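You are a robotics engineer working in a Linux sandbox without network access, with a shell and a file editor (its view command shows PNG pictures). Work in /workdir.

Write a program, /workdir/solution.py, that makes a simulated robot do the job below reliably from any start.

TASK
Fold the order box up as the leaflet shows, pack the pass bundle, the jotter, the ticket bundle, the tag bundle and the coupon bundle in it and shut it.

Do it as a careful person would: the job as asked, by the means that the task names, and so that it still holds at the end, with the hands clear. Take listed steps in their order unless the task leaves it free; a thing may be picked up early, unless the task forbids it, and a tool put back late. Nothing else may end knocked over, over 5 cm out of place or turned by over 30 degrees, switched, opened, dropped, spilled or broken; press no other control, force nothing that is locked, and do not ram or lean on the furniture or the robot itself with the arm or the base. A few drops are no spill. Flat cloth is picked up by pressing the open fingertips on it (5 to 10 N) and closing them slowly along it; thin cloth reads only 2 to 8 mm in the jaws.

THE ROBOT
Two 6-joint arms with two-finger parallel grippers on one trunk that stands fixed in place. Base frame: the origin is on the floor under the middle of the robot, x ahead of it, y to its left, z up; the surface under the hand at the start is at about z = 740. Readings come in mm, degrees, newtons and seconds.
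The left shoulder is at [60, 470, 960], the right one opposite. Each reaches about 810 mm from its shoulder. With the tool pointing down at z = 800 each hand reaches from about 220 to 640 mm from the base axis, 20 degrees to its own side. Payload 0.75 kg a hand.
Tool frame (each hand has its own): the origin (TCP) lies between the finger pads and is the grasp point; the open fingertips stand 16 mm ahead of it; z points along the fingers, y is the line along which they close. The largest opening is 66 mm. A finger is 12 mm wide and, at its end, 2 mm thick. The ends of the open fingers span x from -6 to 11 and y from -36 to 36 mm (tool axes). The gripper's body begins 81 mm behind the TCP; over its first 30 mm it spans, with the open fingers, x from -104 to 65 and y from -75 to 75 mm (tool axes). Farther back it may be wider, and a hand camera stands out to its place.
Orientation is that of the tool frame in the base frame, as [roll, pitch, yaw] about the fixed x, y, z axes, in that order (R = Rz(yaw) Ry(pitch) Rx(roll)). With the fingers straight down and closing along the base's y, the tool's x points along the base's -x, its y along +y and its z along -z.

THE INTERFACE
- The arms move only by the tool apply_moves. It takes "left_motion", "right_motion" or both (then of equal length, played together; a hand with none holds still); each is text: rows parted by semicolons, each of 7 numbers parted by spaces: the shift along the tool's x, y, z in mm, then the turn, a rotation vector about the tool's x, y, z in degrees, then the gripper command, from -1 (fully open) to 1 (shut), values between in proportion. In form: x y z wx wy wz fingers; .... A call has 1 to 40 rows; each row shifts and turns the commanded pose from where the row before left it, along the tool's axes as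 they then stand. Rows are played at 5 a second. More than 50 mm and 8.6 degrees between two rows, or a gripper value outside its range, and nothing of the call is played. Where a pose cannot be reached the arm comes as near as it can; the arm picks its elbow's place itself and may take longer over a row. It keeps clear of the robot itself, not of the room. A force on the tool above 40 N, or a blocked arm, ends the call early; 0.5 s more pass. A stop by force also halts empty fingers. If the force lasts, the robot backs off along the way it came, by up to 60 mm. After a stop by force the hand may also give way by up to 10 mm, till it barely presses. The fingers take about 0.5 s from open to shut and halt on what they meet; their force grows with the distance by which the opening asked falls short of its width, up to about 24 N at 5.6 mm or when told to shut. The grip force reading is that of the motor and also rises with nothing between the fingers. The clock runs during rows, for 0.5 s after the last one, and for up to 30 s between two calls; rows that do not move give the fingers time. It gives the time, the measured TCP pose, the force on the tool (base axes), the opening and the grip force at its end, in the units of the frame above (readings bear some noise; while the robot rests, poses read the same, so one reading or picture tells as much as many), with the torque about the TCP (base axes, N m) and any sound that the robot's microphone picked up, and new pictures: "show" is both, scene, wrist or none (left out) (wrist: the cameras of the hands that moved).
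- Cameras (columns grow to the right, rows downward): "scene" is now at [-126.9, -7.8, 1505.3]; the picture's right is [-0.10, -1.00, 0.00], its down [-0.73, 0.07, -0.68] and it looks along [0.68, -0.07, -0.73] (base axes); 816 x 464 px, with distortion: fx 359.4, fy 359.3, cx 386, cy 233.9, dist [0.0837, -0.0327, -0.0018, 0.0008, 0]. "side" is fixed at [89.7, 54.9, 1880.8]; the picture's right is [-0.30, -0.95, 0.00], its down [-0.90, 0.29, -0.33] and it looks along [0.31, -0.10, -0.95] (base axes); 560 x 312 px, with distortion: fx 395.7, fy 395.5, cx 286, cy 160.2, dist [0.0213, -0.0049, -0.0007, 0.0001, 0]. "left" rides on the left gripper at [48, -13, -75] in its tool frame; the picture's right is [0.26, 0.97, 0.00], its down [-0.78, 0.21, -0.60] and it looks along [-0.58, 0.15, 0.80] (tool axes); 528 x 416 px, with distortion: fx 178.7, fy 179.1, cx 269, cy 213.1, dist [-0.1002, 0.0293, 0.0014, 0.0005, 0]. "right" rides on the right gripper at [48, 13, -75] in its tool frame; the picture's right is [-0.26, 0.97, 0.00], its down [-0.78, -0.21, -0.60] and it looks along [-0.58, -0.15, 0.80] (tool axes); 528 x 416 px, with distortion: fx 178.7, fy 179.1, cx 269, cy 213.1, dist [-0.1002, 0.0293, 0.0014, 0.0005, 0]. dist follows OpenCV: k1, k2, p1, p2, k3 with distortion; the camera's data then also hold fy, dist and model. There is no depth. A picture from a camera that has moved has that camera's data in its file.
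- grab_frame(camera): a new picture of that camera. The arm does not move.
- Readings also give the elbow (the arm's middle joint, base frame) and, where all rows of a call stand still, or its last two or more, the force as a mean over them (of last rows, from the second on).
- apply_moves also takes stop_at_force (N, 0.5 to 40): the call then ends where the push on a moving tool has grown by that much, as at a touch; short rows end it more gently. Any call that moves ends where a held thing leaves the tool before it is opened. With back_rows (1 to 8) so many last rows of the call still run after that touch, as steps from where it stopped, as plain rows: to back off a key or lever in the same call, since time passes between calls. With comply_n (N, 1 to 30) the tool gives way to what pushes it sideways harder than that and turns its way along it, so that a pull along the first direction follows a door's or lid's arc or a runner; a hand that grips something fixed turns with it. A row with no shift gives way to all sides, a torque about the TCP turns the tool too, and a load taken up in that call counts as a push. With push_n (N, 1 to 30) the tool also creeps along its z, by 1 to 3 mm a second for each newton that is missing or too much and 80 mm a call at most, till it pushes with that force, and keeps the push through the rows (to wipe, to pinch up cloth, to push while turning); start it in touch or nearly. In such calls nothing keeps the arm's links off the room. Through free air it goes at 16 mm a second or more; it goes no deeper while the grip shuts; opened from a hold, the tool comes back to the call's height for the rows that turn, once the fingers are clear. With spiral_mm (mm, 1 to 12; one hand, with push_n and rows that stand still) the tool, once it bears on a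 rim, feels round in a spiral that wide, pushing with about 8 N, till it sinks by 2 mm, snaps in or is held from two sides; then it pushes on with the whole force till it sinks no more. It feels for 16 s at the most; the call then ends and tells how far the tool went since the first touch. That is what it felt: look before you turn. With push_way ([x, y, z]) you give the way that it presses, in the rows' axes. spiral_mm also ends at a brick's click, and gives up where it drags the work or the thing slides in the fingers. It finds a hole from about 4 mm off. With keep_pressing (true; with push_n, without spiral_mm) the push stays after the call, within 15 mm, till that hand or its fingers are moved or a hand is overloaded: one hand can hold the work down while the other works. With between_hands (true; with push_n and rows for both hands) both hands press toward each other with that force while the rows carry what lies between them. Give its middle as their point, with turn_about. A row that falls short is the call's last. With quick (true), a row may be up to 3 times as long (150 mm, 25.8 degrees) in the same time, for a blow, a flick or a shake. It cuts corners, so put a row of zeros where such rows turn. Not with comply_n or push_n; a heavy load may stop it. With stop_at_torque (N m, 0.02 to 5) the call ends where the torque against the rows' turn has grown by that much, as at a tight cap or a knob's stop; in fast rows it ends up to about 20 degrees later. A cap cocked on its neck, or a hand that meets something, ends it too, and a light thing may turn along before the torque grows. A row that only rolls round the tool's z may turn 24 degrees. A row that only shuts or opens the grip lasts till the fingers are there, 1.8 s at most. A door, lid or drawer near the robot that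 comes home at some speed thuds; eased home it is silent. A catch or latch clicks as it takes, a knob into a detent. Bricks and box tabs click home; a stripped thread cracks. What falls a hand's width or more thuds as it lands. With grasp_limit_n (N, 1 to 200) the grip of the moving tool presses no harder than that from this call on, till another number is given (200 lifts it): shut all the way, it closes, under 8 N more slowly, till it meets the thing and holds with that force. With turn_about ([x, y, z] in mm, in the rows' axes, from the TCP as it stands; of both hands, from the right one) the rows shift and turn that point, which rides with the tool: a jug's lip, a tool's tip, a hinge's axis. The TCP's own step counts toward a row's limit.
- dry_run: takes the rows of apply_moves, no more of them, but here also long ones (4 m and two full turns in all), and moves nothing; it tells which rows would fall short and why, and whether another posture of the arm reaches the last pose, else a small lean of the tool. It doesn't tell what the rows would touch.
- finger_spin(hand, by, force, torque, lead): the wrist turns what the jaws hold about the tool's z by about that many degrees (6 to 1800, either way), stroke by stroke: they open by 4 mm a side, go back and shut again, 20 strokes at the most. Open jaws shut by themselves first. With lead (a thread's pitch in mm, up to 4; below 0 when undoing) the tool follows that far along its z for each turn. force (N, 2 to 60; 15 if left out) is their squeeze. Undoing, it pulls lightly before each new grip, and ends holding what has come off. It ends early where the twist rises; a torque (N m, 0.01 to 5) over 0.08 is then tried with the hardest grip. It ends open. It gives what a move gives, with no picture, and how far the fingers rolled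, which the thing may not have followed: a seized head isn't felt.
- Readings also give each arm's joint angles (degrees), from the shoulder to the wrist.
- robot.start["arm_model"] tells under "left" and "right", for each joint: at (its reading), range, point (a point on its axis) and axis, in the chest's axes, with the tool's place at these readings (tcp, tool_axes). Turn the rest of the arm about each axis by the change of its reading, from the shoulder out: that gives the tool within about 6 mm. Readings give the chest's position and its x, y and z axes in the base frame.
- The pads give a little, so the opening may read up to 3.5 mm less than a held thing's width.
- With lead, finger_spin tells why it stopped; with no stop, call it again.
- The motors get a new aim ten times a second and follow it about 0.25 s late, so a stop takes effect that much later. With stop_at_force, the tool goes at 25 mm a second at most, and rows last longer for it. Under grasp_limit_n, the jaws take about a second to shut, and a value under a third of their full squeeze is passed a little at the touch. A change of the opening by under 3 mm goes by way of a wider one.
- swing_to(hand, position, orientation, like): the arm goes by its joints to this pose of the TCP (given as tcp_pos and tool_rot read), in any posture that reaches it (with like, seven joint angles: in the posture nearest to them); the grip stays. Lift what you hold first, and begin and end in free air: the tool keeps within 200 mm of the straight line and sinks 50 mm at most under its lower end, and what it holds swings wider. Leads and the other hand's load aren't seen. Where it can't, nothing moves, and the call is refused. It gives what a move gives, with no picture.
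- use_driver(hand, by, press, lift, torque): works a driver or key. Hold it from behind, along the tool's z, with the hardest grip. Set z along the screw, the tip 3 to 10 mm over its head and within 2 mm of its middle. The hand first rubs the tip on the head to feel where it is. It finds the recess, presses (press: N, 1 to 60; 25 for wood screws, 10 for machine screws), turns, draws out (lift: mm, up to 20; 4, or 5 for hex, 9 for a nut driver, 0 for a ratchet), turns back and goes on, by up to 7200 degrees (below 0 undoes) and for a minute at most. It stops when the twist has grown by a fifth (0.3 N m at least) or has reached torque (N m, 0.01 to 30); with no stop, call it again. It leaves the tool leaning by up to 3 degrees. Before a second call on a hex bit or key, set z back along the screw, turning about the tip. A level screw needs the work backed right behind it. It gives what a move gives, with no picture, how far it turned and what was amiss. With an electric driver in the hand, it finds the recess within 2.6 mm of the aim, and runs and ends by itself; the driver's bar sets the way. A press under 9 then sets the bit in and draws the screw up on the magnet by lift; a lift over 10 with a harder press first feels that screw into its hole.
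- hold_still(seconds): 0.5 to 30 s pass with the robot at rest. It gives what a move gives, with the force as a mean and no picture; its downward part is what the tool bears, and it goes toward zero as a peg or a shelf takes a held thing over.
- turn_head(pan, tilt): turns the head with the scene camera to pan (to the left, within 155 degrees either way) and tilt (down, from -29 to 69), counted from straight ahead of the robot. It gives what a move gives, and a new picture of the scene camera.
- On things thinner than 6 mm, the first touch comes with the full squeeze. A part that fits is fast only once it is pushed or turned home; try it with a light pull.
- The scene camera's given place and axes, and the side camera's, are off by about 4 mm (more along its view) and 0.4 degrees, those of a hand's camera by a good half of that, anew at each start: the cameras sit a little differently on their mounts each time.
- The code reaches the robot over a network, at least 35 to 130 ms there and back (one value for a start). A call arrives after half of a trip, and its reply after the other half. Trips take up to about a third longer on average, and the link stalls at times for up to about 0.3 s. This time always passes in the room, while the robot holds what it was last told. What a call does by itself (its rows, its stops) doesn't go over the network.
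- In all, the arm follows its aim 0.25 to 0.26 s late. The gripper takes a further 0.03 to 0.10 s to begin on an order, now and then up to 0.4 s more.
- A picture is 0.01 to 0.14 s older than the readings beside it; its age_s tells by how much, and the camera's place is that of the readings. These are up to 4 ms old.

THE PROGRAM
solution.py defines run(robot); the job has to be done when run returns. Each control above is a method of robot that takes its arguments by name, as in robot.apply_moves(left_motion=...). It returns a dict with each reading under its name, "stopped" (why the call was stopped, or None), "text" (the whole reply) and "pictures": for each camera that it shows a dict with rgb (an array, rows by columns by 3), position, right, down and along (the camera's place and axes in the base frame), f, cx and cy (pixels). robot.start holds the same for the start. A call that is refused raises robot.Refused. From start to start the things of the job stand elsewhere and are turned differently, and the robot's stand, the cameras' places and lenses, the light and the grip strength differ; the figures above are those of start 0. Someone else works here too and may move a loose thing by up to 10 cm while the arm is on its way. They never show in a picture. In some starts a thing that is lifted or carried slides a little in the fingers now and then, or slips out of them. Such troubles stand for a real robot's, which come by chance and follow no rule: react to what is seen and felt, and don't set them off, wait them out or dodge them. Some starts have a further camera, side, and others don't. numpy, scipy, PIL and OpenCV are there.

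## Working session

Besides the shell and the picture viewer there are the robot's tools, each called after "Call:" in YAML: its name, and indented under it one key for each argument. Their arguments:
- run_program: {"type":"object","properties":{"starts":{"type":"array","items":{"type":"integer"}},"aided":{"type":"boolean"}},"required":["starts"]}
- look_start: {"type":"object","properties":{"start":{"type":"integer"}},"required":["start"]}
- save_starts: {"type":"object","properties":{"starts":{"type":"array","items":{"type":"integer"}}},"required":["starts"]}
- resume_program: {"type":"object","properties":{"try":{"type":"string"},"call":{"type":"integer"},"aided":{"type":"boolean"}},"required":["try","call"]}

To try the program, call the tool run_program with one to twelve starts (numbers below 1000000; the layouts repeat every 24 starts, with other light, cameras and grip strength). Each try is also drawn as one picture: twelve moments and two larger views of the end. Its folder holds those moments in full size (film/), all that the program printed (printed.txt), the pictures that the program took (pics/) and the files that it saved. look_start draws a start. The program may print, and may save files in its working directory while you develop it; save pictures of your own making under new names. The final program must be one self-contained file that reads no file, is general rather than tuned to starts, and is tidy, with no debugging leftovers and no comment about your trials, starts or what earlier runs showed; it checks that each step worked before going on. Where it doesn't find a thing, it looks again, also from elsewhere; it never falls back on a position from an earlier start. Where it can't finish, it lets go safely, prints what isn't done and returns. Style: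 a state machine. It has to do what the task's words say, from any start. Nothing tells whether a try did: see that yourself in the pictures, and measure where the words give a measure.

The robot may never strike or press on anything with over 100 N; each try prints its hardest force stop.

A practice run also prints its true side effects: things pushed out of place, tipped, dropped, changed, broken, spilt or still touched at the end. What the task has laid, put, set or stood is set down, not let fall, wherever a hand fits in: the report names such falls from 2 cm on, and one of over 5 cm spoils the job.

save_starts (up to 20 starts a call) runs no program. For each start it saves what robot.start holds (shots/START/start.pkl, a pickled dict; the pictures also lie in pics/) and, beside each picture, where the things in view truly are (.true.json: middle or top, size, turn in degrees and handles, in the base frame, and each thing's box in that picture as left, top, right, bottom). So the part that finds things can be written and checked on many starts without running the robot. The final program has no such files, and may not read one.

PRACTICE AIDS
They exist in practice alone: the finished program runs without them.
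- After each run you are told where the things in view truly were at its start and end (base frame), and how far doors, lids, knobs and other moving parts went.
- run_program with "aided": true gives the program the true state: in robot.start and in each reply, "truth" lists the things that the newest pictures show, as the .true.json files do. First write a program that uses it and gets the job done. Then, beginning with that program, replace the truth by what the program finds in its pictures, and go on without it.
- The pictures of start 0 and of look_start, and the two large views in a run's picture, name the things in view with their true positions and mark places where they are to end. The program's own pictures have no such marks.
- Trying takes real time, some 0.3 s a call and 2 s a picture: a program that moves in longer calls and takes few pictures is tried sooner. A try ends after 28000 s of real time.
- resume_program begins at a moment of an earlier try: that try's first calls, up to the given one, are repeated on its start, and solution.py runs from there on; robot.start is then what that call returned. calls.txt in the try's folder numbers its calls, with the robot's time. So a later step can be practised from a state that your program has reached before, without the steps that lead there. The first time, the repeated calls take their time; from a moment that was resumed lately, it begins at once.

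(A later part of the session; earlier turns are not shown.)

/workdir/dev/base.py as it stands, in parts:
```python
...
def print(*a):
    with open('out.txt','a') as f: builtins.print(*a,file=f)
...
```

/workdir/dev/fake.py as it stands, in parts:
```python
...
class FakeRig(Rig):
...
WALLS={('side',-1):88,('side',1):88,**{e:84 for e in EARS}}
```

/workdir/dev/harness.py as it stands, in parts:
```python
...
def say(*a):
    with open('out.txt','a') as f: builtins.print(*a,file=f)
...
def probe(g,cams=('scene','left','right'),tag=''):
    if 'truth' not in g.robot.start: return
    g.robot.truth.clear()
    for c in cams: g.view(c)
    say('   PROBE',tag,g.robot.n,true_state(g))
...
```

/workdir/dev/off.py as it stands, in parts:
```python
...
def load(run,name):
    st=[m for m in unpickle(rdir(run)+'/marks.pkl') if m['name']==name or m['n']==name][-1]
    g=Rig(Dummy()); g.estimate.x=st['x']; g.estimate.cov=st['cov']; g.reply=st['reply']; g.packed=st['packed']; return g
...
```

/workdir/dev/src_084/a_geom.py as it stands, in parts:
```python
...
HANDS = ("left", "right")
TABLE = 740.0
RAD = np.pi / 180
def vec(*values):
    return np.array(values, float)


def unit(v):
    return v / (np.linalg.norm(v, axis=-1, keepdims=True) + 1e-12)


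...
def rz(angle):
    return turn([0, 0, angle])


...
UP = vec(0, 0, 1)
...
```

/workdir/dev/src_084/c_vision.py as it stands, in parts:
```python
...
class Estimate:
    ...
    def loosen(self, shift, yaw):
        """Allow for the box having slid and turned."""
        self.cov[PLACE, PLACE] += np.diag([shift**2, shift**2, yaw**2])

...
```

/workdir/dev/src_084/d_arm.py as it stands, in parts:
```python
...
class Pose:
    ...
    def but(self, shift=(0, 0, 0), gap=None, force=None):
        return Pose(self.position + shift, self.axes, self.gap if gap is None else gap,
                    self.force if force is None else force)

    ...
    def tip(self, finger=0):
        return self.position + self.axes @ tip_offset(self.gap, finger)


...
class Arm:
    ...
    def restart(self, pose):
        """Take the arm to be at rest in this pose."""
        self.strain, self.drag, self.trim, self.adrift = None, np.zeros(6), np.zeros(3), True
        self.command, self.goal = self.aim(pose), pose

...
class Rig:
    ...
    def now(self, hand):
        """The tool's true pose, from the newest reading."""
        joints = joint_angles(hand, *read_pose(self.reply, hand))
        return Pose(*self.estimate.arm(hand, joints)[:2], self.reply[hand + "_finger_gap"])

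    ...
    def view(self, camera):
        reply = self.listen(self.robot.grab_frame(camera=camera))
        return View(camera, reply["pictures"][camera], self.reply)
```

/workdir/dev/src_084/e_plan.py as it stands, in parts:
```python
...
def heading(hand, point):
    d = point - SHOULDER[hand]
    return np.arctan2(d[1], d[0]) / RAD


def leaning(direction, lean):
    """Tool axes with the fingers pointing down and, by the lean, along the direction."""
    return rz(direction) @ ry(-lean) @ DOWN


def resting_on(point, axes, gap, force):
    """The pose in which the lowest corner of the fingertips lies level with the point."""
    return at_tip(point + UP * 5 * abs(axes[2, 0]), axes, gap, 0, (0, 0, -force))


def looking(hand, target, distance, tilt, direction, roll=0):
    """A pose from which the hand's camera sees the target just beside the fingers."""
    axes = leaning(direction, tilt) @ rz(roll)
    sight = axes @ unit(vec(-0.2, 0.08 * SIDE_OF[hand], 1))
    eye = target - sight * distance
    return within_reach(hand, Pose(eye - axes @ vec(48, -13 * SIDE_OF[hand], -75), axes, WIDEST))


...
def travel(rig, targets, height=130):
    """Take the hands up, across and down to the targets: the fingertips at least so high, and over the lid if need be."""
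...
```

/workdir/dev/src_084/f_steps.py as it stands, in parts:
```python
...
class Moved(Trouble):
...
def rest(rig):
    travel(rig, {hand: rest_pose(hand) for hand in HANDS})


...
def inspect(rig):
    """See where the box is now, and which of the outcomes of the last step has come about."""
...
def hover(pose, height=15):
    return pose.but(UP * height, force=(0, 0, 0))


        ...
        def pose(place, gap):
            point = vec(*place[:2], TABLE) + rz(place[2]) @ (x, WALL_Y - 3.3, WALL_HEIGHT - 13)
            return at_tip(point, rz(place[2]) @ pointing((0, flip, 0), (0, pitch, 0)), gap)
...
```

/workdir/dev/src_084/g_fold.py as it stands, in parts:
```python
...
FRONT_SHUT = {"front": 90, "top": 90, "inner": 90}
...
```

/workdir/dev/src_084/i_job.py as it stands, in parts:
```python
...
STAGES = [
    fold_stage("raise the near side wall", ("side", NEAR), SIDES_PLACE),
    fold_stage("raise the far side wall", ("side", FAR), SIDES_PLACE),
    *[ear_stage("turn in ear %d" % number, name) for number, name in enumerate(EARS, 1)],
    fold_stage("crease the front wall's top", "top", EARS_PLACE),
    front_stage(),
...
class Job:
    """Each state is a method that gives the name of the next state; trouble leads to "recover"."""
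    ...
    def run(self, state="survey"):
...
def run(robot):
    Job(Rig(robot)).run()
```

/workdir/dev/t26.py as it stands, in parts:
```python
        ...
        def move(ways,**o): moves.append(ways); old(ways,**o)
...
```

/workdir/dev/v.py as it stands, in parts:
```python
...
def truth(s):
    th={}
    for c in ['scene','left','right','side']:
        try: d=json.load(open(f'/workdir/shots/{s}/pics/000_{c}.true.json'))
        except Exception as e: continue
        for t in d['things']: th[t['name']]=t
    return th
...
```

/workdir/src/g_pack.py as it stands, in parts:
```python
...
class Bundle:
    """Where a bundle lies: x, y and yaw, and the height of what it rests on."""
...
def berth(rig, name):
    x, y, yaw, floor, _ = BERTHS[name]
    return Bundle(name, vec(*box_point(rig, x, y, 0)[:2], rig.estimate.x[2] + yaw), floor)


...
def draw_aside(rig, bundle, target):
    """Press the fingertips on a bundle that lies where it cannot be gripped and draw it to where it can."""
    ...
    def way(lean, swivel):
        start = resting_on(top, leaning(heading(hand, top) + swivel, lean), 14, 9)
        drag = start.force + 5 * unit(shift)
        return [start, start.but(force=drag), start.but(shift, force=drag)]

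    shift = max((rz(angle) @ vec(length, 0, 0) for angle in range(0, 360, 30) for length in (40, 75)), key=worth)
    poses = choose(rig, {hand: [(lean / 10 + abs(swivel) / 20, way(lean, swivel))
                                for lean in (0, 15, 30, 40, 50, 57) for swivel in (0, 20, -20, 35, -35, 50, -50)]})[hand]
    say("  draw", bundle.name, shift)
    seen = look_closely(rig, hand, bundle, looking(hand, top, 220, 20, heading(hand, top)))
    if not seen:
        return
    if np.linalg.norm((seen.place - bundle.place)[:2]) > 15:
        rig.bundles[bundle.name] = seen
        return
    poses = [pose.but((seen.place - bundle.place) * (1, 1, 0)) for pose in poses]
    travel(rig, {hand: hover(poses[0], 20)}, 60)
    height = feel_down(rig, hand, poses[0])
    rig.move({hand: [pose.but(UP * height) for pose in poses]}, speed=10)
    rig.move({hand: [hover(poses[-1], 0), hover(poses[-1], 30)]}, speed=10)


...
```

View /workdir/pics/m.png

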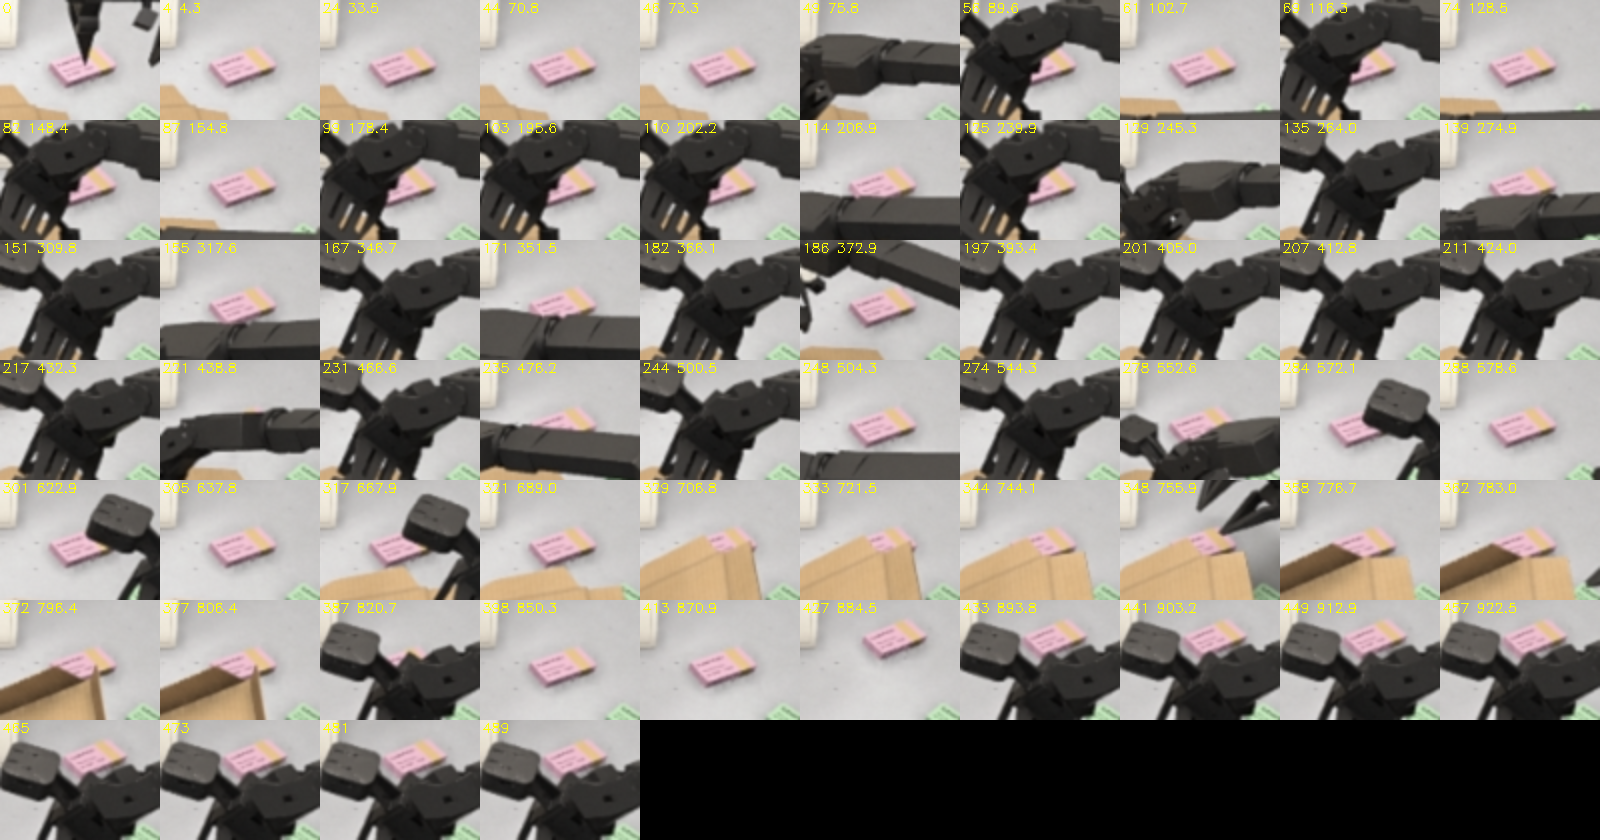

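```bash
cd /workdir && ls runs/084_start98/pics/*.png | sed 's/.*\///' | awk -F_ '$1>=398 && $1<=435' | tr '\n' ' '; echo; sed -n 385,415p runs/084_start98/calls.txt | tr '\n' ';'; python3 - <<'EOF'
import json,glob
from PIL import Image
import numpy as np
fs=[f for f in sorted(glob.glob('/workdir/runs/084_start98/pics/*_right.png')) if 413<=int(f.split('/')[-1][:3])<=434]
for f in fs: print(f, json.load(open(f[:-4]+'.json'))['position'])
Image.fromarray(np.hstack([np.array(Image.open(f).convert('RGB')) for f in fs])).save('/workdir/pics/m.png')
EOF
```

```text
398_scene.png 404_left.png 406_left.png 411_left.png 413_scene.png 419_left.png 421_right.png 427_scene.png 433_scene.png 434_left.png 435_right.png 
385 818.4 s apply_moves;386 820.6 s apply_moves;387 820.7 s grab_frame;388 829.4 s apply_moves;389 829.5 s grab_frame;390 831.3 s apply_moves;391 833.3 s apply_moves;392 835.9 s apply_moves;393 837.5 s apply_moves;394 840.3 s apply_moves;395 840.4 s grab_frame;396 847.9 s apply_moves;397 849.1 s apply_moves;398 850.3 s apply_moves;399 851.5 s apply_moves;400 855.5 s apply_moves;401 855.6 s grab_frame;402 855.7 s grab_frame;403 855.8 s grab_frame;404 860.0 s apply_moves;405 861.2 s apply_moves;406 862.4 s apply_moves;407 863.6 s apply_moves;408 865.2 s apply_moves;409 865.3 s grab_frame;410 865.4 s grab_frame;411 865.5 s grab_frame;412 869.7 s apply_moves;413 870.9 s apply_moves;414 872.1 s apply_moves;415 873.3 s apply_moves;/workdir/runs/084_start98/pics/421_right.png [538.9, -304.9, 900.0]
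```

View /workdir/pics/m.png

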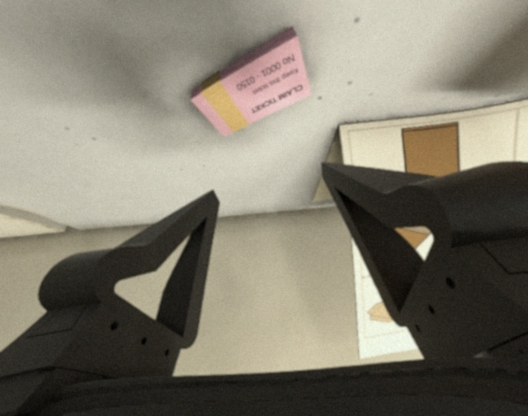

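```bash
cd /workdir && cat > dev/t28.py <<'EOF'
exec(open('/workdir/dev/fake.py').read())
import json
c=json.load(open('/workdir/runs/084_start98/pics/421_right.json')); print(c)
K=np.array([[c['f'],0,c['cx']],[0,c['fy'],c['cy']],[0,0,1]])
p=cv2.undistortPoints(np.float32([[[252,85]]]),K,np.array(c['dist']))[0,0]
d=np.array([c['right'],c['down'],c['along']]).T@vec(*p,1); o=vec(*c['position'])
print('bundle in picture 421 at',o+d*(756-o[2])/d[2])
BOX={**WALLS,**FRONT_SHUT,'back':34,'lid':10,'flap':55,('wing',-1):88,('wing',1):88}
for dx,dy in ((0,0),(-4,-7),(4,4),(6,-6),(-6,6)):
    g=FakeRig((357,3,85),BOX)
    g.bundles={'pass bundle':berth(g,'pass bundle'),'jotter':berth(g,'jotter'),'ticket bundle':Bundle('ticket bundle',vec(626+dx,-300+dy,-62)),'tag bundle':Bundle('tag bundle',vec(333,-444,96)),'coupon bundle':Bundle('coupon bundle',vec(509+dx,-385+dy,-135))}
    look_closely=lambda rig,hand,bundle,pose:bundle
    feel_down=lambda *a:0
    draw_aside(g,g.bundles['ticket bundle'],berth(g,'ticket bundle'))
EOF
python3 dev/t28.py; grep -l "draw ticket bundle \[ 65" runs/*/out.txt | head; grep -h -B3 -A4 "draw ticket bundle \[ 65" runs/0[67]*/out.txt | cut -c1-150 | head -30
```

```text
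{'position': [538.9, -304.9, 900.0], 'right': [-0.0547, 0.9882, 0.1431], 'down': [0.3786, -0.1121, 0.9187], 'along': [0.9239, 0.1045, -0.3681], 'f': 178.7, 'cx': 269.0, 'cy': 213.1, 'fy': 179.1, 'dist': [-0.1002, 0.0293, 0.0014, 0.0005, 0], 'model': 'radial', 'age_s': 0.036}
bundle in picture 421 at [ 625.1 -292.9  756. ]
  choose {'right': 16}
  draw ticket bundle [-75.   0.   0.]
  choose {'right': 16}
  draw ticket bundle [-75.   0.   0.]
  choose {'right': 15}
  draw ticket bundle [-75.   0.   0.]
  choose {'right': 15}
  draw ticket bundle [-75.   0.   0.]
  choose {'right': 16}
  draw ticket bundle [-75.   0.   0.]
runs/075_start55/out.txt
runs/076_start55/out.txt
  park ticket bundle [ 270.  -390.    20.9] 12
  transfer ticket bundle right -11
  choose {'right': 11}
  draw ticket bundle [ 65.  -37.5   0. ]
  see ticket bundle scene [ 346. -398.  -76.] 0.63 rival 0.10 [0.63, 0.13] off [-2.3 -8.7] -1 z0 tilt 0
  choose 90 135
  confirm 0.99 [0.  0.2 0.1]
  fit [97.1] [510] (405 33 4.7)  || (405 33 5) 
--
  park ticket bundle [ 270.  -430.    10.8] 17
  transfer ticket bundle right -11
  choose {'right': 11}
  draw ticket bundle [ 65.  -37.5   0. ]
  see ticket bundle right [ 252. -315.  -78.] 0.77 rival 0.18 [0.77, 0.2] off [-0.7 -2.9] -1 z0 tilt 0
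  see ticket bundle scene [ 344. -395.  -76.] 0.63 rival 0.10 [0.63, 0.13] off [-3.2 -7.4] -2 z0 tilt 0
  park ticket bundle [ 310.  -490.   -49.6] 12
  transfer ticket bundle right -4
```

```bash
cd /workdir && cat dev/b.py dev/harness.py; grep MARK runs/085_start98/out.txt | cut -c1-90 | tail -8
```

```text
#!/usr/bin/env python3
"b.py EXP.py [run markname]"
import sys,glob,os,base64; sys.path.insert(0,'/workdir/dev')
from v import *
res=None
if len(sys.argv)>2:
    d=rundir(sys.argv[2]); ms=[]
    with open(d+'/marks.pkl','rb') as f:
        while True:
            try: ms.append(pickle.load(f))
            except EOFError: break
    m=[m for m in ms if m['name']==sys.argv[3] or str(m['n'])==sys.argv[3]][-1]; res=base64.b64encode(pickle.dumps(m)).decode(); print('resume',os.path.basename(d),m['n'])
src=''.join(open(f).read() for f in sorted(glob.glob('/workdir/src/[a-y]_*.py')))+'RESUME=%r\n'%(res,)+open('/workdir/dev/harness.py').read()+open('/workdir/dev/'+sys.argv[1]).read()
compile(src,'solution.py','exec')
open('/workdir/solution.py','w').write(src)
import builtins, pickle, base64, traceback
np.set_printoptions(precision=1,suppress=True,linewidth=200)
def say(*a):
    with open('out.txt','a') as f: builtins.print(*a,file=f)
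VERBOSE=False
SHORT={'front':'F','top':'T','inner':'I','back':'B','lid':'L','flap':'P',('side',-1):'Sn',('side',1):'Sf',('wing',-1):'Wn',('wing',1):'Wf',('ear',-1,1):'Enf',('ear',1,1):'Eff',('ear',-1,-1):'Enb',('ear',1,-1):'Efb'}
TSHORT={'front wall':'F','wall top':'T','inner wall':'I','back wall':'B','lid':'L','lid flap':'P','right side':'Sn','left side':'Sf','right lid wing':'Wn','left lid wing':'Wf','right front ear':'Enf','left front ear':'Eff','right back ear':'Enb','left back ear':'Efb'}
def describe(E): return '(%.0f %.0f %.1f) '%tuple(E.x[:3])+' '.join('%s%.0f'%(k,E.angle(n)) for n,k in SHORT.items() if abs(E.angle(n))>1.5)
def true_state(g,only=None):
    th=g.robot.truth; b=th.get('order box')
    if not th: return ''
    if b and 'order box lid' in th and 'order box back wall' not in th:
        l=th['order box lid']; c=(np.array(l['centre'])-b['centre'])@rz(b['yaw']+180); Bs=np.arange(-5,100,0.5)
        miss=np.hypot(-91.5-51.1*np.cos(Bs*RAD)-86.5*np.cos((Bs+l['now'])*RAD)-c[1],0.5+51.1*np.sin(Bs*RAD)+86.5*np.sin((Bs+l['now'])*RAD)-c[2])
        th=dict(th); th['order box back wall']={'now':Bs[miss.argmin()]}
    return '|| '+(('(%.0f %.0f %.0f%s) '%(*b['centre'][:2],wrap(b['yaw']+180),' tilt%d'%b['tilt'] if b['tilt'] else '')) if b else '')+' '.join('%s%.0f'%(k,th['order box '+n]['now']) for n,k in TSHORT.items() if 'order box '+n in th and abs(th['order box '+n]['now'])>1.5)
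class Logged:
    def __init__(s,robot): s.r=robot; s.start=robot.start; s.Refused=robot.Refused; s.n=0; s.rig=None; s.last=robot.start; s.truth={}
    def __getattr__(s,name):
        fn=getattr(s.r,name)
        def call(**kw):
            r=fn(**kw); s.n+=1
            if 'left_tcp_pos' in r: s.last=r
            d={k:v for k,v in {**s.last,**r}.items() if k!='pictures'}; d['n']=s.n; d['cams']={}; d['call']=name
            for c,p in (r.get('pictures') or {}).items():
                cv2.imwrite('c%03d_%s.png'%(s.n,c),p['rgb'][...,::-1]); d['cams'][c]={k:v for k,v in p.items() if k!='rgb'}
            g=s.rig; d['x']=g.estimate.x.copy(); d['outcomes']=g.outcomes
            if d['cams']: d['cov']=g.estimate.cov.astype(np.float32)
            d['goal']={h:a.goal and vars(a.goal) for h,a in g.arms.items()}; d['cmd']={h:a.command for h,a in g.arms.items()}
            with open('log.pkl','ab') as f: pickle.dump(d,f)
            extra=[l[:200] for l in r['text'].split('\n') if not l.startswith(('stops so far','t:','left_','right_','chest','head','left joints','right joints','stopped'))]
            if name!='grab_frame' and (VERBOSE or r['stopped'] or extra):
              for h in HANDS:
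                if h+'_motion' in kw or kw.get('hand')==h:
                    p,R,_=g.estimate.arm(h,joint_angles(h,*read_pose(r,h))); go=g.arms[h].goal; B=rz(g.estimate.x[2]); o=vec(*g.estimate.x[:2],TABLE)
                    if go: say(s.n,'t%.0f'%r['t'],h[0],'tip',(p+R@tip_offset(0,0)-o)@B,'err',(p-go.position)@B,'%.1f'%np.linalg.norm(rotvec(R@go.axes.T)),'F',np.array(r[h+'_wrist_force'])@B,'gap',r[h+'_finger_gap'],r[h+'_grip_force'],(r['stopped'] or '')[:70],extra or '')
            if r.get('pictures') and 'truth' in r:
                t=r['truth']; th={x['name']:x for x in (t['things'] if isinstance(t,dict) else t)}; s.truth.update(th); b=th.get('order box')
            return r
        return call
def mark(g,name,memo=None):
    st=dict(n=g.robot.n,name=name,x=g.estimate.x,cov=g.estimate.cov,memo=memo,packed=list(g.packed),focus=g.focus,peaks=g.peaks,clicks=g.clicks,bundles={n:vars(b) for n,b in g.bundles.items()},reply={k:v for k,v in g.reply.items() if k!='pictures'},arms={h:dict(goal=a.goal and vars(a.goal),command=a.command,strain=a.strain,drag=a.drag) for h,a in g.arms.items()})
    with open('marks.pkl','ab') as f: pickle.dump(st,f)
    say('== MARK',name,'call',g.robot.n,'t',g.reply['t'],describe(g.estimate),true_state(g))
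def restore(g):
    st=pickle.loads(base64.b64decode(RESUME)); g.robot.n=st['n']; g.estimate.x=st['x']; g.estimate.cov=st['cov']; g.reply=g.robot.last=st['reply']
    for h,a in st['arms'].items():
        vars(g.arms[h]).update(a); g.arms[h].goal=a['goal'] and Pose(**a['goal'])
    for n,b in st.get('bundles',{}).items(): g.bundles[n]=Bundle(n,b['place'],b['floor'])
    g.packed=st.get('packed',[]); g.focus=st.get('focus',0); g.peaks=st.get('peaks',{}); g.clicks=st.get('clicks',0)
    for a in g.arms.values(): a.adrift=False
    return st
def run(robot):
    L=Logged(robot); g=Rig(L); L.rig=g
    st=restore(g) if RESUME else None
    try: experiment(g,st)
    except Exception: say(traceback.format_exc()[-900:])
def clearance(pl,pr):
    S=[]
    for p in (pl,pr):
        l=np.vstack([hand_spheres(p.gap),(50,0,-80,26)]); S.append(np.c_[p.position+l[:,:3]@p.axes.T,l[:,3]])
    return (np.linalg.norm(S[0][:,None,:3]-S[1][None,:,:3],axis=2)-S[0][:,3:]-S[1][:,3]).min()
def probe(g,cams=('scene','left','right'),tag=''):
    if 'truth' not in g.robot.start: return
    g.robot.truth.clear()
    for c in cams: g.view(c)
    say('   PROBE',tag,g.robot.n,true_state(g))
def errs(g,name,place):
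    t=g.robot.truth.get(name)
    if not t: return ''
    return 'off %s %.0f z%.0f tilt %s'%((place[:2]-t['centre'][:2])@rz(t['yaw'])[:2,:2],wrap(place[2]-t['yaw']),t['centre'][2]-748,t['tilt'])
== MARK turn in the far wing call 344 t 684.2 (388 15 -3.8) F90 T90 I90 B30 L13 P-13 Sn90 
== MARK turn in the lid's flap call 362 t 722.3 (388 16 -3.8) F90 T90 I90 B27 L17 P53 Sn90
== MARK pack the pass bundle call 396 t 782.4 (355 2 84.4) F90 T90 I90 B27 L17 P53 Sn90 Sf
== MARK pack the jotter call 411 t 806.8 (355 2 84.4) F90 T90 I90 B27 L17 P53 Sn90 Sf93 Wn
== MARK pack the ticket bundle call 434 t 858.0 (355 2 84.4) F90 T90 I90 B27 L17 P53 Sn90 
== MARK pack the tag bundle call 449 t 882.7 (355 2 84.4) F90 T90 I90 B27 L17 P53 Sn90 Sf9
== MARK pack the coupon bundle call 464 t 909.7 (355 2 84.4) F90 T90 I90 B27 L17 P53 Sn90 
== MARK shut the lid call 503 t 988.0 (412 11 6.6) F90 T90 I90 B87 L92 P90 Sn90 Sf93 Wn73 
```

```bash
cd /workdir && cat > dev/e25.py <<'EOF'
def experiment(g,st):
    g.reply=g.robot.last=g.robot.start
    for h in HANDS: g.arms[h].restart(g.now(h))
    say('tip',g.now('right').tip(),g.robot.start['stopped'],g.robot.start['right_wrist_force'])
    for c in ('scene','right'): g.view(c)
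    say(g.robot.truth.get('ticket bundle'))
    rest(g); g.estimate.loosen(5,2); inspect(g); del g.bundles['ticket bundle']
    job=Job(g); job.stages=job.stages[(['cal']+[s.title for s in STAGES]).index(st['name']):][:1]; job.calibrated=True
    job.run('decide')
EOF
python3 - <<'EOF'
p='/workdir/src/g_pack.py'
s=open(p).read()
s=s.replace('''    say("  draw", bundle.name, shift)
''','''    say("  draw", bundle.name, shift, "lean %.0f" % (np.arccos(-poses[0].axes[2, 2]) / RAD))
''').replace('''    rig.move({hand: [pose.but(UP * height) for pose in poses]}, speed=10)
''','''    say("  felt %.1f" % height)
    probe(rig, ("scene", hand), "on the bundle")
    rig.move({hand: [pose.but(UP * height) for pose in poses]}, speed=10)
''')
open(p,'w').write(s)
EOF
python3 dev/b.py e25.py 085:98 "pack the jotter"
```

```text
resume 085_start98 411
```

Call:
resume_program:
  try: "084_start98"
  call: 390
  aided: true

```text
start 98: the program ran to its end; ended at 1150 s after 136 calls; force stops 1, the hardest at 40 N; side effects: none; picture: runs/086_start98/film.png
truly, at the start (base frame, mm): order box middle [410.0, 80.0, 741.0], turned -172.0 degrees; pass bundle middle [373.0, 376.0, 748.0], turned -28.0 degrees; order box inside top [411.0, 78.0, 743.0], turned -172.0 degrees; jotter middle [561.0, 384.0, 748.0], turned 42.0 degrees; ticket bundle middle [626.0, -300.0, 748.0], turned -62.0 degrees; tag bundle middle [333.0, -444.0, 748.0], turned 96.0 degrees; coupon bundle middle [509.0, -385.0, 748.0], turned -135.0 degrees; order box right side middle [289.0, 63.0, 741.0], turned to 0.0 degrees (shut 90.0, open 0.0); order box right front ear middle [273.0, 180.0, 741.0], turned to -0.0 degrees (shut 90.0, open 0.0); order box front wall middle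 [394.0, 196.0, 741.0], turned to -0.0 degrees (shut 90.0, open 0.0); order box wall top middle [390.0, 225.0, 741.0], turned to -0.0 degrees (shut 90.0, open 0.0); order box lid flap middle [457.0, -253.0, 741.0], turned to 0.0 degrees (shut 90.0, open 0.0); order box right back ear middle [306.0, -52.0, 741.0], turned to 0.0 degrees (shut 90.0, open 0.0); order box right lid wing middle [332.0, -166.0, 741.0], turned to 0.0 degrees (shut 90.0, open 0.0); order box back wall middle [427.0, -36.0, 741.0], turned to -0.0 degrees (shut 90.0, open 0.0); order box inner wall middle [386.0, 253.0, 741.0], turned to -0.0 degrees (shut 90.0, open 0.0)
truly, at the end (base frame, mm): order box middle [357.0, 3.0, 741.0], turned -95.0 degrees; pass bundle middle [343.0, 44.0, 751.0], turned -6.0 degrees; order box inside top [359.0, 3.0, 743.0], turned -95.0 degrees; jotter middle [344.0, 43.0, 767.0], turned -6.0 degrees; ticket bundle middle [693.0, -328.0, 748.0], turned -58.0 degrees; tag bundle middle [333.0, -444.0, 748.0], turned 96.0 degrees; coupon bundle middle [509.0, -385.0, 748.0], turned -135.0 degrees; order box right lid wing middle [537.0, -106.0, 845.0], turned to 87.8 degrees (shut 90.0, open 0.0); order box right side middle [349.0, -93.0, 767.0], turned to 89.8 degrees (shut 90.0, open 0.0); order box left side middle [366.0, 99.0, 767.0], turned to 89.8 degrees (shut 90.0, open 0.0); order box left front ear middle [275.0, 77.0, 767.0], turned to 89.6 degrees (shut 90.0, open 0.0); order box right back ear middle [442.0, -73.0, 767.0], turned to 85.3 degrees (shut 90.0, open 0.0)
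truly, parts that move: order box right side turns from 90 (shut) to 0 (open) degrees: 0 at the start, 0 to 150.7 on the way, 89.8 at the end; order box right front ear turns from 90 (shut) to 0 (open) degrees: -0 at the start, -37.8 to 143.6 on the way, 89.6 at the end; order box front wall turns from 90 (shut) to 0 (open) degrees: -0 at the start, -0.2 to 90.7 on the way, 89.5 at the end; order box wall top turns from 90 (shut) to 0 (open) degrees: -0 at the start, -0 to 122.4 on the way, 94.8 at the end; order box lid flap turns from 90 (shut) to 0 (open) degrees: 0 at the start, -37.1 to 97.4 on the way, 56 at the end; order box right back ear turns from 90 (shut) to 0 (open) degrees: 0 at the start, -38.3 to 138.5 on the way, 85.3 at the end; order box right lid wing turns from 90 (shut) to 0 (open) degrees: 0 at the start, 0 to 149.6 on the way, 87.8 at the end; order box back wall turns from 90 (shut) to 0 (open) degrees: -0 at the start, -0.2 to 90.5 on the way, 33.9 at the end
Not done: pack the ticket bundle | last trouble: None
```

```bash
cd /workdir && cut -c1-200 runs/086_start98/out.txt | head -50
```

```text
tip [ 621.3 -307.5  777.1] None [-0.1, 0.2, 1.9]
{'name': 'ticket bundle', 'centre': [680.0, -323.0, 748.0], 'size': [90.0, 45.0, 16.0], 'yaw': -58.0, 'tilt': 0, 'foot_top_z': [740.0, 756.0]}
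  fit [90.6] [571] (356 0 84.3) F90 T90 I90 B27 L17 P53 Sn90 Sf93 Wn73 Wf88 Enf85 Eff85 Enb81 Efb85 || (357 3 85) F90 T95 I84 B34 L8 P56 Sn90 Sf90 Wn88 Wf89 Enf90 Eff90 Enb85 Efb85
  see ticket bundle scene [ 686. -335.  -60.] 0.68 rival 0.16 [0.68, 0.21] off [ 2.8 -8.8] -2 z0 tilt 0
  see tag bundle scene [ 326. -446.   94.] 0.77 rival 0.29 [0.77, 0.33] off [-1.3  7.2] -2 z0 tilt 0
  see coupon bundle scene [ 503. -389. -136.] 0.73 rival 0.33 [0.73, 0.16] off [ 7.1 -1.4] -1 z0 tilt 0
  transfer ticket bundle left -99
  choose {'right': 12}
  draw ticket bundle [-65.  -37.5   0. ] lean 57
  see ticket bundle right [ 687. -336.  -60.] 0.73 rival 0.22 [0.73, 0.15] off [ 4.1 -8.5] -2 z0 tilt 0
  felt 1.1
   PROBE on the bundle 430 || (357 3 85) B34 L8 P56 Sn90 Sf90 Wn88 Eff90 Enb85
  see ticket bundle scene [ 686. -335.  -60.] 0.68 rival 0.16 [0.68, 0.22] off [ 2.8 -8.8] -2 z0 tilt 0
  see tag bundle scene [ 326. -446.   94.] 0.77 rival 0.29 [0.77, 0.33] off [-1.3  7.2] -2 z0 tilt 0
  see coupon bundle scene [ 503. -389. -136.] 0.73 rival 0.33 [0.73, 0.15] off [ 7.1 -1.4] -1 z0 tilt 0
  transfer ticket bundle left -99
  choose {'right': 12}
  draw ticket bundle [-65.  -37.5   0. ] lean 57
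  see ticket bundle right [ 687. -336.  -60.] 0.73 rival 0.22 [0.73, 0.15] off [ 4.1 -8.5] -2 z0 tilt 0
  felt 1.2
   PROBE on the bundle 440 || (357 3 85) B34 L8 P56 Sn90 Sf90 Wn88 Eff90 Enb85
  see ticket bundle scene [ 686. -335.  -60.] 0.68 rival 0.17 [0.68, 0.22] off [ 2.8 -8.8] -2 z0 tilt 0
  see tag bundle scene [ 326. -446.   94.] 0.77 rival 0.29 [0.77, 0.32] off [-1.3  7.2] -2 z0 tilt 0
  see coupon bundle scene [ 503. -389. -136.] 0.73 rival 0.33 [0.73, 0.15] off [ 7.1 -1.4] -1 z0 tilt 0
  transfer ticket bundle left -99
  choose {'right': 12}
  draw ticket bundle [-65.  -37.5   0. ] lean 57
  see ticket bundle right [ 687. -336.  -60.] 0.73 rival 0.22 [0.73, 0.15] off [ 4.1 -8.5] -2 z0 tilt 0
  felt 1.2
   PROBE on the bundle 450 || (357 3 85) B34 L8 P56 Sn90 Sf90 Wn88 Eff90 Enb85
  see ticket bundle scene [ 686. -335.  -60.] 0.68 rival 0.16 [0.68, 0.22] off [ 2.8 -8.8] -2 z0 tilt 0
  see tag bundle scene [ 326. -446.   94.] 0.77 rival 0.29 [0.77, 0.32] off [-1.3  7.2] -2 z0 tilt 0
  see coupon bundle scene [ 503. -389. -136.] 0.73 rival 0.33 [0.73, 0.16] off [ 7.1 -1.4] -1 z0 tilt 0
  transfer ticket bundle left -99
  choose {'right': 12}
  draw ticket bundle [-65.  -37.5   0. ] lean 57
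  see ticket bundle right [ 687. -336.  -60.] 0.73 rival 0.22 [0.73, 0.15] off [ 4.1 -8.5] -2 z0 tilt 0
  felt 1.3
   PROBE on the bundle 460 || (357 3 85) B34 L8 P56 Sn90 Sf90 Wn88 Eff90 Enb85
  see ticket bundle scene [ 686. -335.  -60.] 0.68 rival 0.16 [0.68, 0.22] off [ 2.8 -8.8] -2 z0 tilt 0
  see tag bundle scene [ 326. -446.   94.] 0.77 rival 0.29 [0.77, 0.32] off [-1.3  7.2] -2 z0 tilt 0
  see coupon bundle scene [ 503. -389. -136.] 0.74 rival 0.33 [0.74, 0.16] off [ 7.1 -1.4] -1 z0 tilt 0
  transfer ticket bundle left -99
  choose {'right': 12}
  draw ticket bundle [-65.  -37.5   0. ] lean 57
  see ticket bundle right [ 687. -336.  -60.] 0.73 rival 0.22 [0.73, 0.15] off [ 4.1 -8.5] -2 z0 tilt 0
  felt 1.0
   PROBE on the bundle 470 || (357 3 85) B34 L8 P56 Sn90 Sf90 Wn88 Eff90 Enb85
  see ticket bundle scene [ 687. -335.  -60.] 0.68 rival 0.16 [0.68, 0.22] off [ 3.3 -7.9] -2 z0 tilt 0
  see tag bundle scene [ 326. -446.   94.] 0.77 rival 0.29 [0.77, 0.32] off [-1.3  7.2] -2 z0 tilt 0
```

```bash
cd /workdir && ls runs/086_start98 | sed -n 1,14p | tr '\n' ' '; python3 dev/m.py runs/086_start98 429s 430r; python3 - <<'EOF'
import pickle
f=open('/workdir/runs/086_start98/log.pkl','rb')
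while True:
    try: d=pickle.load(f)
    except EOFError: break
    if 424<=d['n']<=433: print(d['n'],d['call'],d['right_tcp_pos'],d['right_tool_rot'],d['right_wrist_force'],d['right_torque'],d['right_finger_gap'],d['goal']['right']['position'].round(1),d['goal']['right']['force'])
EOF
```

```text
c412_scene.png c413_right.png c420_scene.png c421_left.png c422_right.png c424_scene.png c426_right.png c429_scene.png c430_right.png c434_scene.png c436_right.png c439_scene.png c440_right.png c444_scene.png 424 grab_frame [336.3, -427.4, 1020.2] [-179.0, 2.7, 178.3] [-3.0, -1.0, -2.2] [0.05, -0.09, -0.01] 65.7 [ 330. -430. 1020.] [0. 0. 0.]
425 apply_moves [648.5, -330.4, 890.8] [-179.5, 22.5, -169.2] [-7.6, -2.2, -0.7] [0.03, -0.08, 0.02] 65.7 [ 642.9 -340.   889.3] [0. 0. 0.]
426 grab_frame [648.5, -330.4, 890.8] [-179.5, 22.5, -169.2] [-7.6, -2.2, -0.7] [0.03, -0.08, 0.02] 65.7 [ 642.9 -340.   889.3] [0. 0. 0.]
427 apply_moves [678.1, -338.0, 786.8] [179.1, 55.2, -134.6] [-3.2, 0.0, 2.6] [0.04, 0.02, 0.13] 14.1 [ 679.  -344.6  791.4] [0. 0. 0.]
428 apply_moves [678.2, -338.0, 767.2] [179.3, 55.6, -134.7] [-5.3, 0.4, 8.8] [-0.07, 0.0, -0.06] 14.1 [ 679.  -344.6  770.4] [ 0.  0. -5.]
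429 grab_frame [678.2, -338.0, 767.2] [179.3, 55.6, -134.7] [-5.3, 0.4, 8.8] [-0.07, 0.0, -0.06] 14.1 [ 679.  -344.6  770.4] [ 0.  0. -5.]
430 grab_frame [678.2, -338.0, 767.2] [179.3, 55.6, -134.7] [-5.3, 0.4, 8.8] [-0.07, 0.0, -0.06] 14.1 [ 679.  -344.6  770.4] [ 0.  0. -5.]
431 apply_moves [601.2, -374.7, 750.9] [177.0, 53.1, -135.7] [6.0, 0.4, -0.9] [-0.31, 0.17, 0.0] 14.1 [ 614.  -382.1  772.5] [-4.33012702 -2.5        -9.        ]
432 apply_moves [610.8, -374.9, 793.0] [178.4, 54.8, -134.8] [4.5, -0.9, -4.7] [0.13, -0.02, 0.01] 14.1 [ 614.  -382.1  801.4] [0. 0. 0.]
433 apply_moves [337.8, -427.1, 1019.1] [-178.7, 2.6, 178.5] [4.0, 0.1, 0.9] [0.07, -0.13, -0.01] 65.4 [ 330. -430. 1020.] [0. 0. 0.]
```

View /workdir/pics/m.png

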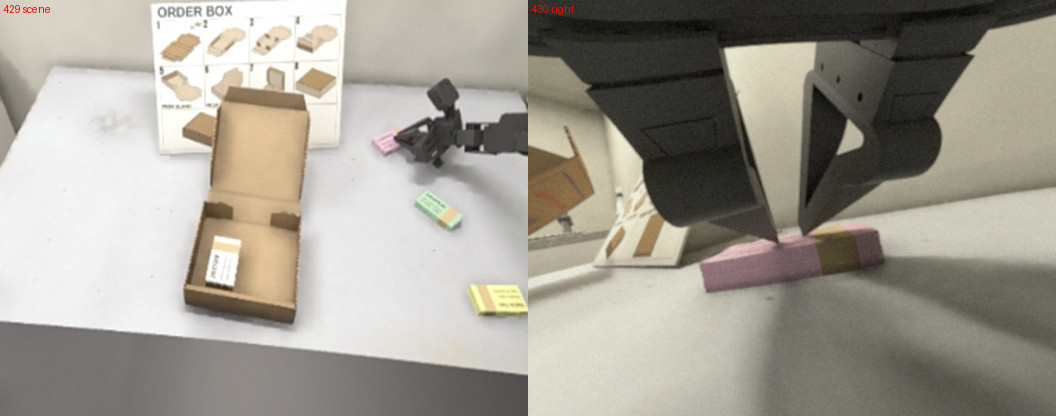

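```bash
cd /workdir && cat > dev/e26.py <<'EOF'
def experiment(g,st):
    g.reply=g.robot.last=g.robot.start
    for h in HANDS: g.arms[h].restart(g.now(h))
    rest(g); g.estimate.loosen(5,2); inspect(g); rest(g)
    hand='right'; name='ticket bundle'; b=Bundle(name,vec(686,-335,-60))
    for k,(lean,swivel,ahead,press) in enumerate(((57,35,12,9),(50,35,12,9),(40,20,8,9),(45,0,8,9),(30,0,0,9),(57,35,12,16),(50,35,12,14))):
        top=vec(*b.place[:2],TABLE+16)
        g.bundles[name]=b
        b=look_closely(g,hand,b,looking(hand,top,220,20,heading(hand,top))); t0=vec(*g.robot.truth[name]['centre'])
        top=vec(*b.place[:2],TABLE+16); d=heading(hand,top)+swivel
        start=resting_on(top+rz(d)@vec(ahead,0,0),leaning(d,lean),14,press); shift=rz(d)@vec(-20,0,0); drag=start.force+5*unit(shift)
        poses=[start,start.but(force=drag),start.but(shift,force=drag)]
        travel(g,{hand:hover(start,20)},60)
        h=feel_down(g,hand,start); p0=g.now(hand).tip()
        g.move({hand:[p.but(UP*h) for p in poses]},speed=10); p1=g.now(hand).tip(); F=g.reply['right_wrist_force']
        g.move({hand:[hover(poses[-1],0),hover(poses[-1],30)]},speed=10)
        g.view(hand); t1=vec(*g.robot.truth[name]['centre'])
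        say('RESULT',lean,swivel,ahead,press,'h %.1f'%h,'hand',p1-p0,'bundle',t1-t0,F)
        b=Bundle(name,b.place+(t1-t0))
EOF
python3 dev/b.py e26.py 085:98 "pack the jotter"
```

```text
resume 085_start98 411
```

Call:
resume_program:
  try: "084_start98"
  call: 390
  aided: true

```text
start 98: the program ran to its end; ended at 884 s after 33 calls; force stops 0; side effects: none; picture: runs/087_start98/film.png
truly, at the start (base frame, mm): order box middle [410.0, 80.0, 741.0], turned -172.0 degrees; pass bundle middle [373.0, 376.0, 748.0], turned -28.0 degrees; order box inside top [411.0, 78.0, 743.0], turned -172.0 degrees; jotter middle [561.0, 384.0, 748.0], turned 42.0 degrees; ticket bundle middle [626.0, -300.0, 748.0], turned -62.0 degrees; tag bundle middle [333.0, -444.0, 748.0], turned 96.0 degrees; coupon bundle middle [509.0, -385.0, 748.0], turned -135.0 degrees; order box right side middle [289.0, 63.0, 741.0], turned to 0.0 degrees (shut 90.0, open 0.0); order box right front ear middle [273.0, 180.0, 741.0], turned to -0.0 degrees (shut 90.0, open 0.0); order box front wall middle [394.0, 196.0, 741.0], turned to -0.0 degrees (shut 90.0, open 0.0); order box wall top middle [390.0, 225.0, 741.0], turned to -0.0 degrees (shut 90.0, open 0.0); order box lid flap middle [457.0, -253.0, 741.0], turned to 0.0 degrees (shut 90.0, open 0.0); order box right back ear middle [306.0, -52.0, 741.0], turned to 0.0 degrees (shut 90.0, open 0.0); order box right lid wing middle [332.0, -166.0, 741.0], turned to 0.0 degrees (shut 90.0, open 0.0); order box back wall middle [427.0, -36.0, 741.0], turned to -0.0 degrees (shut 90.0, open 0.0); order box inner wall middle [386.0, 253.0, 741.0], turned to -0.0 degrees (shut 90.0, open 0.0)
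truly, at the end (base frame, mm): order box middle [357.0, 3.0, 741.0], turned -95.0 degrees; pass bundle middle [343.0, 44.0, 751.0], turned -6.0 degrees; order box inside top [359.0, 3.0, 743.0], turned -95.0 degrees; jotter middle [344.0, 43.0, 767.0], turned -6.0 degrees; ticket bundle middle [675.0, -338.0, 748.0], turned -59.0 degrees; tag bundle middle [333.0, -444.0, 748.0], turned 96.0 degrees; coupon bundle middle [509.0, -385.0, 748.0], turned -135.0 degrees; order box right lid wing middle [537.0, -106.0, 845.0], turned to 87.8 degrees (shut 90.0, open 0.0); order box lid flap middle [617.0, -20.0, 906.0], turned to 56.0 degrees (shut 90.0, open 0.0); order box lid middle [555.0, -14.0, 828.0], turned to 7.8 degrees (shut 90.0, open 0.0); order box right back ear middle [442.0, -73.0, 767.0], turned to 85.3 degrees (shut 90.0, open 0.0); leaflet middle [733.0, 20.0, 873.0], turned -82.0 degrees; order box right side middle [349.0, -93.0, 767.0], turned to 89.8 degrees (shut 90.0, open 0.0); order box back wall middle [470.0, -7.0, 756.0], turned to 33.9 degrees (shut 90.0, open 0.0); order box left side middle [366.0, 99.0, 767.0], turned to 89.8 degrees (shut 90.0, open 0.0); order box left lid wing middle [553.0, 79.0, 845.0], turned to 88.7 degrees (shut 90.0, open 0.0)
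truly, parts that move: order box right side turns from 90 (shut) to 0 (open) degrees: 0 at the start, 0 to 89.8 on the way, 89.8 at the end; order box right front ear turns from 90 (shut) to 0 (open) degrees: -0 at the start, -0 to -0 on the way, -0 at the end; order box front wall turns from 90 (shut) to 0 (open) degrees: -0 at the start, -0 to 89.5 on the way, 89.5 at the end; order box wall top turns from 90 (shut) to 0 (open) degrees: -0 at the start, -0 to 94.8 on the way, 94.8 at the end; order box lid flap turns from 90 (shut) to 0 (open) degrees: 0 at the start, 0 to 56 on the way, 56 at the end; order box right back ear turns from 90 (shut) to 0 (open) degrees: 0 at the start, 0 to 85.3 on the way, 85.3 at the end; order box right lid wing turns from 90 (shut) to 0 (open) degrees: 0 at the start, 0 to 87.8 on the way, 87.8 at the end; order box back wall turns from 90 (shut) to 0 (open) degrees: -0 at the start, -0 to 33.9 on the way, 33.9 at the end
```

```bash
cd /workdir && cut -c1-200 runs/087_start98/out.txt | head -50
```

```text
  fit [90.8] [574] (356 0 84.3) F90 T90 I90 B27 L17 P53 Sn90 Sf93 Wn73 Wf88 Enf85 Eff85 Enb81 Efb85 || (357 3 85) F90 T95 I84 Sn90 Sf90 Wn88 Wf89 Eff90 Enb85 Efb85
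  see ticket bundle right [ 687. -336.  -60.] 0.70 rival 0.26 [0.7, 0.17] off [ 4.1 -8.5] -2 z0 tilt 0
RESULT 57 35 12 9 h 1.2 hand [-10.8 -34.9  -0.3] bundle [0. 1. 0.] [5.2, 0.3, 8.8]
  see ticket bundle right [ 687. -336.  -60.] 0.70 rival 0.27 [0.7, 0.17] off [ 5. -9.] -2 z0 tilt 0
RESULT 50 35 12 9 h 1.0 hand [-10.1 -34.5   0.1] bundle [0. 1. 0.] [5.0, 0.6, 8.3]
  see ticket bundle right [ 685. -335.  -56.] 0.61 rival 0.29 [0.61, 0.21] off [  4.1 -10.6] 3 z0 tilt 0
RESULT 40 20 8 9 h 0.7 hand [-17.1 -12.2   0. ] bundle [-17. -12.   0.] [7.6, 3.5, 8.0]
  see ticket bundle right [ 670. -346.  -60.] 0.70 rival 0.27 [0.7, 0.17] off [ 4.3 -8.4] -1 z0 tilt 0
Traceback (most recent call last):
  File "solution.py", line 2170, in run
    try: experiment(g,st)
         ~~~~~~~~~~^^^^^^
  File "solution.py", line 2198, in experiment
    travel(g,{hand:hover(start,20)},60)
    ~~~~~~^^^^^^^^^^^^^^^^^^^^^^^^^^^^^
  File "solution.py", line 931, in travel
    rig.move(ways, speed=40, spin=8)
    ~~~~~~~~^^^^^^^^^^^^^^^^^^^^^^^^
  File "solution.py", line 748, in move
    raise Cramped("a pose is out of the %s hand's reach" % hand)
<run_path>.Cramped: a pose is out of the right hand's reach
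```

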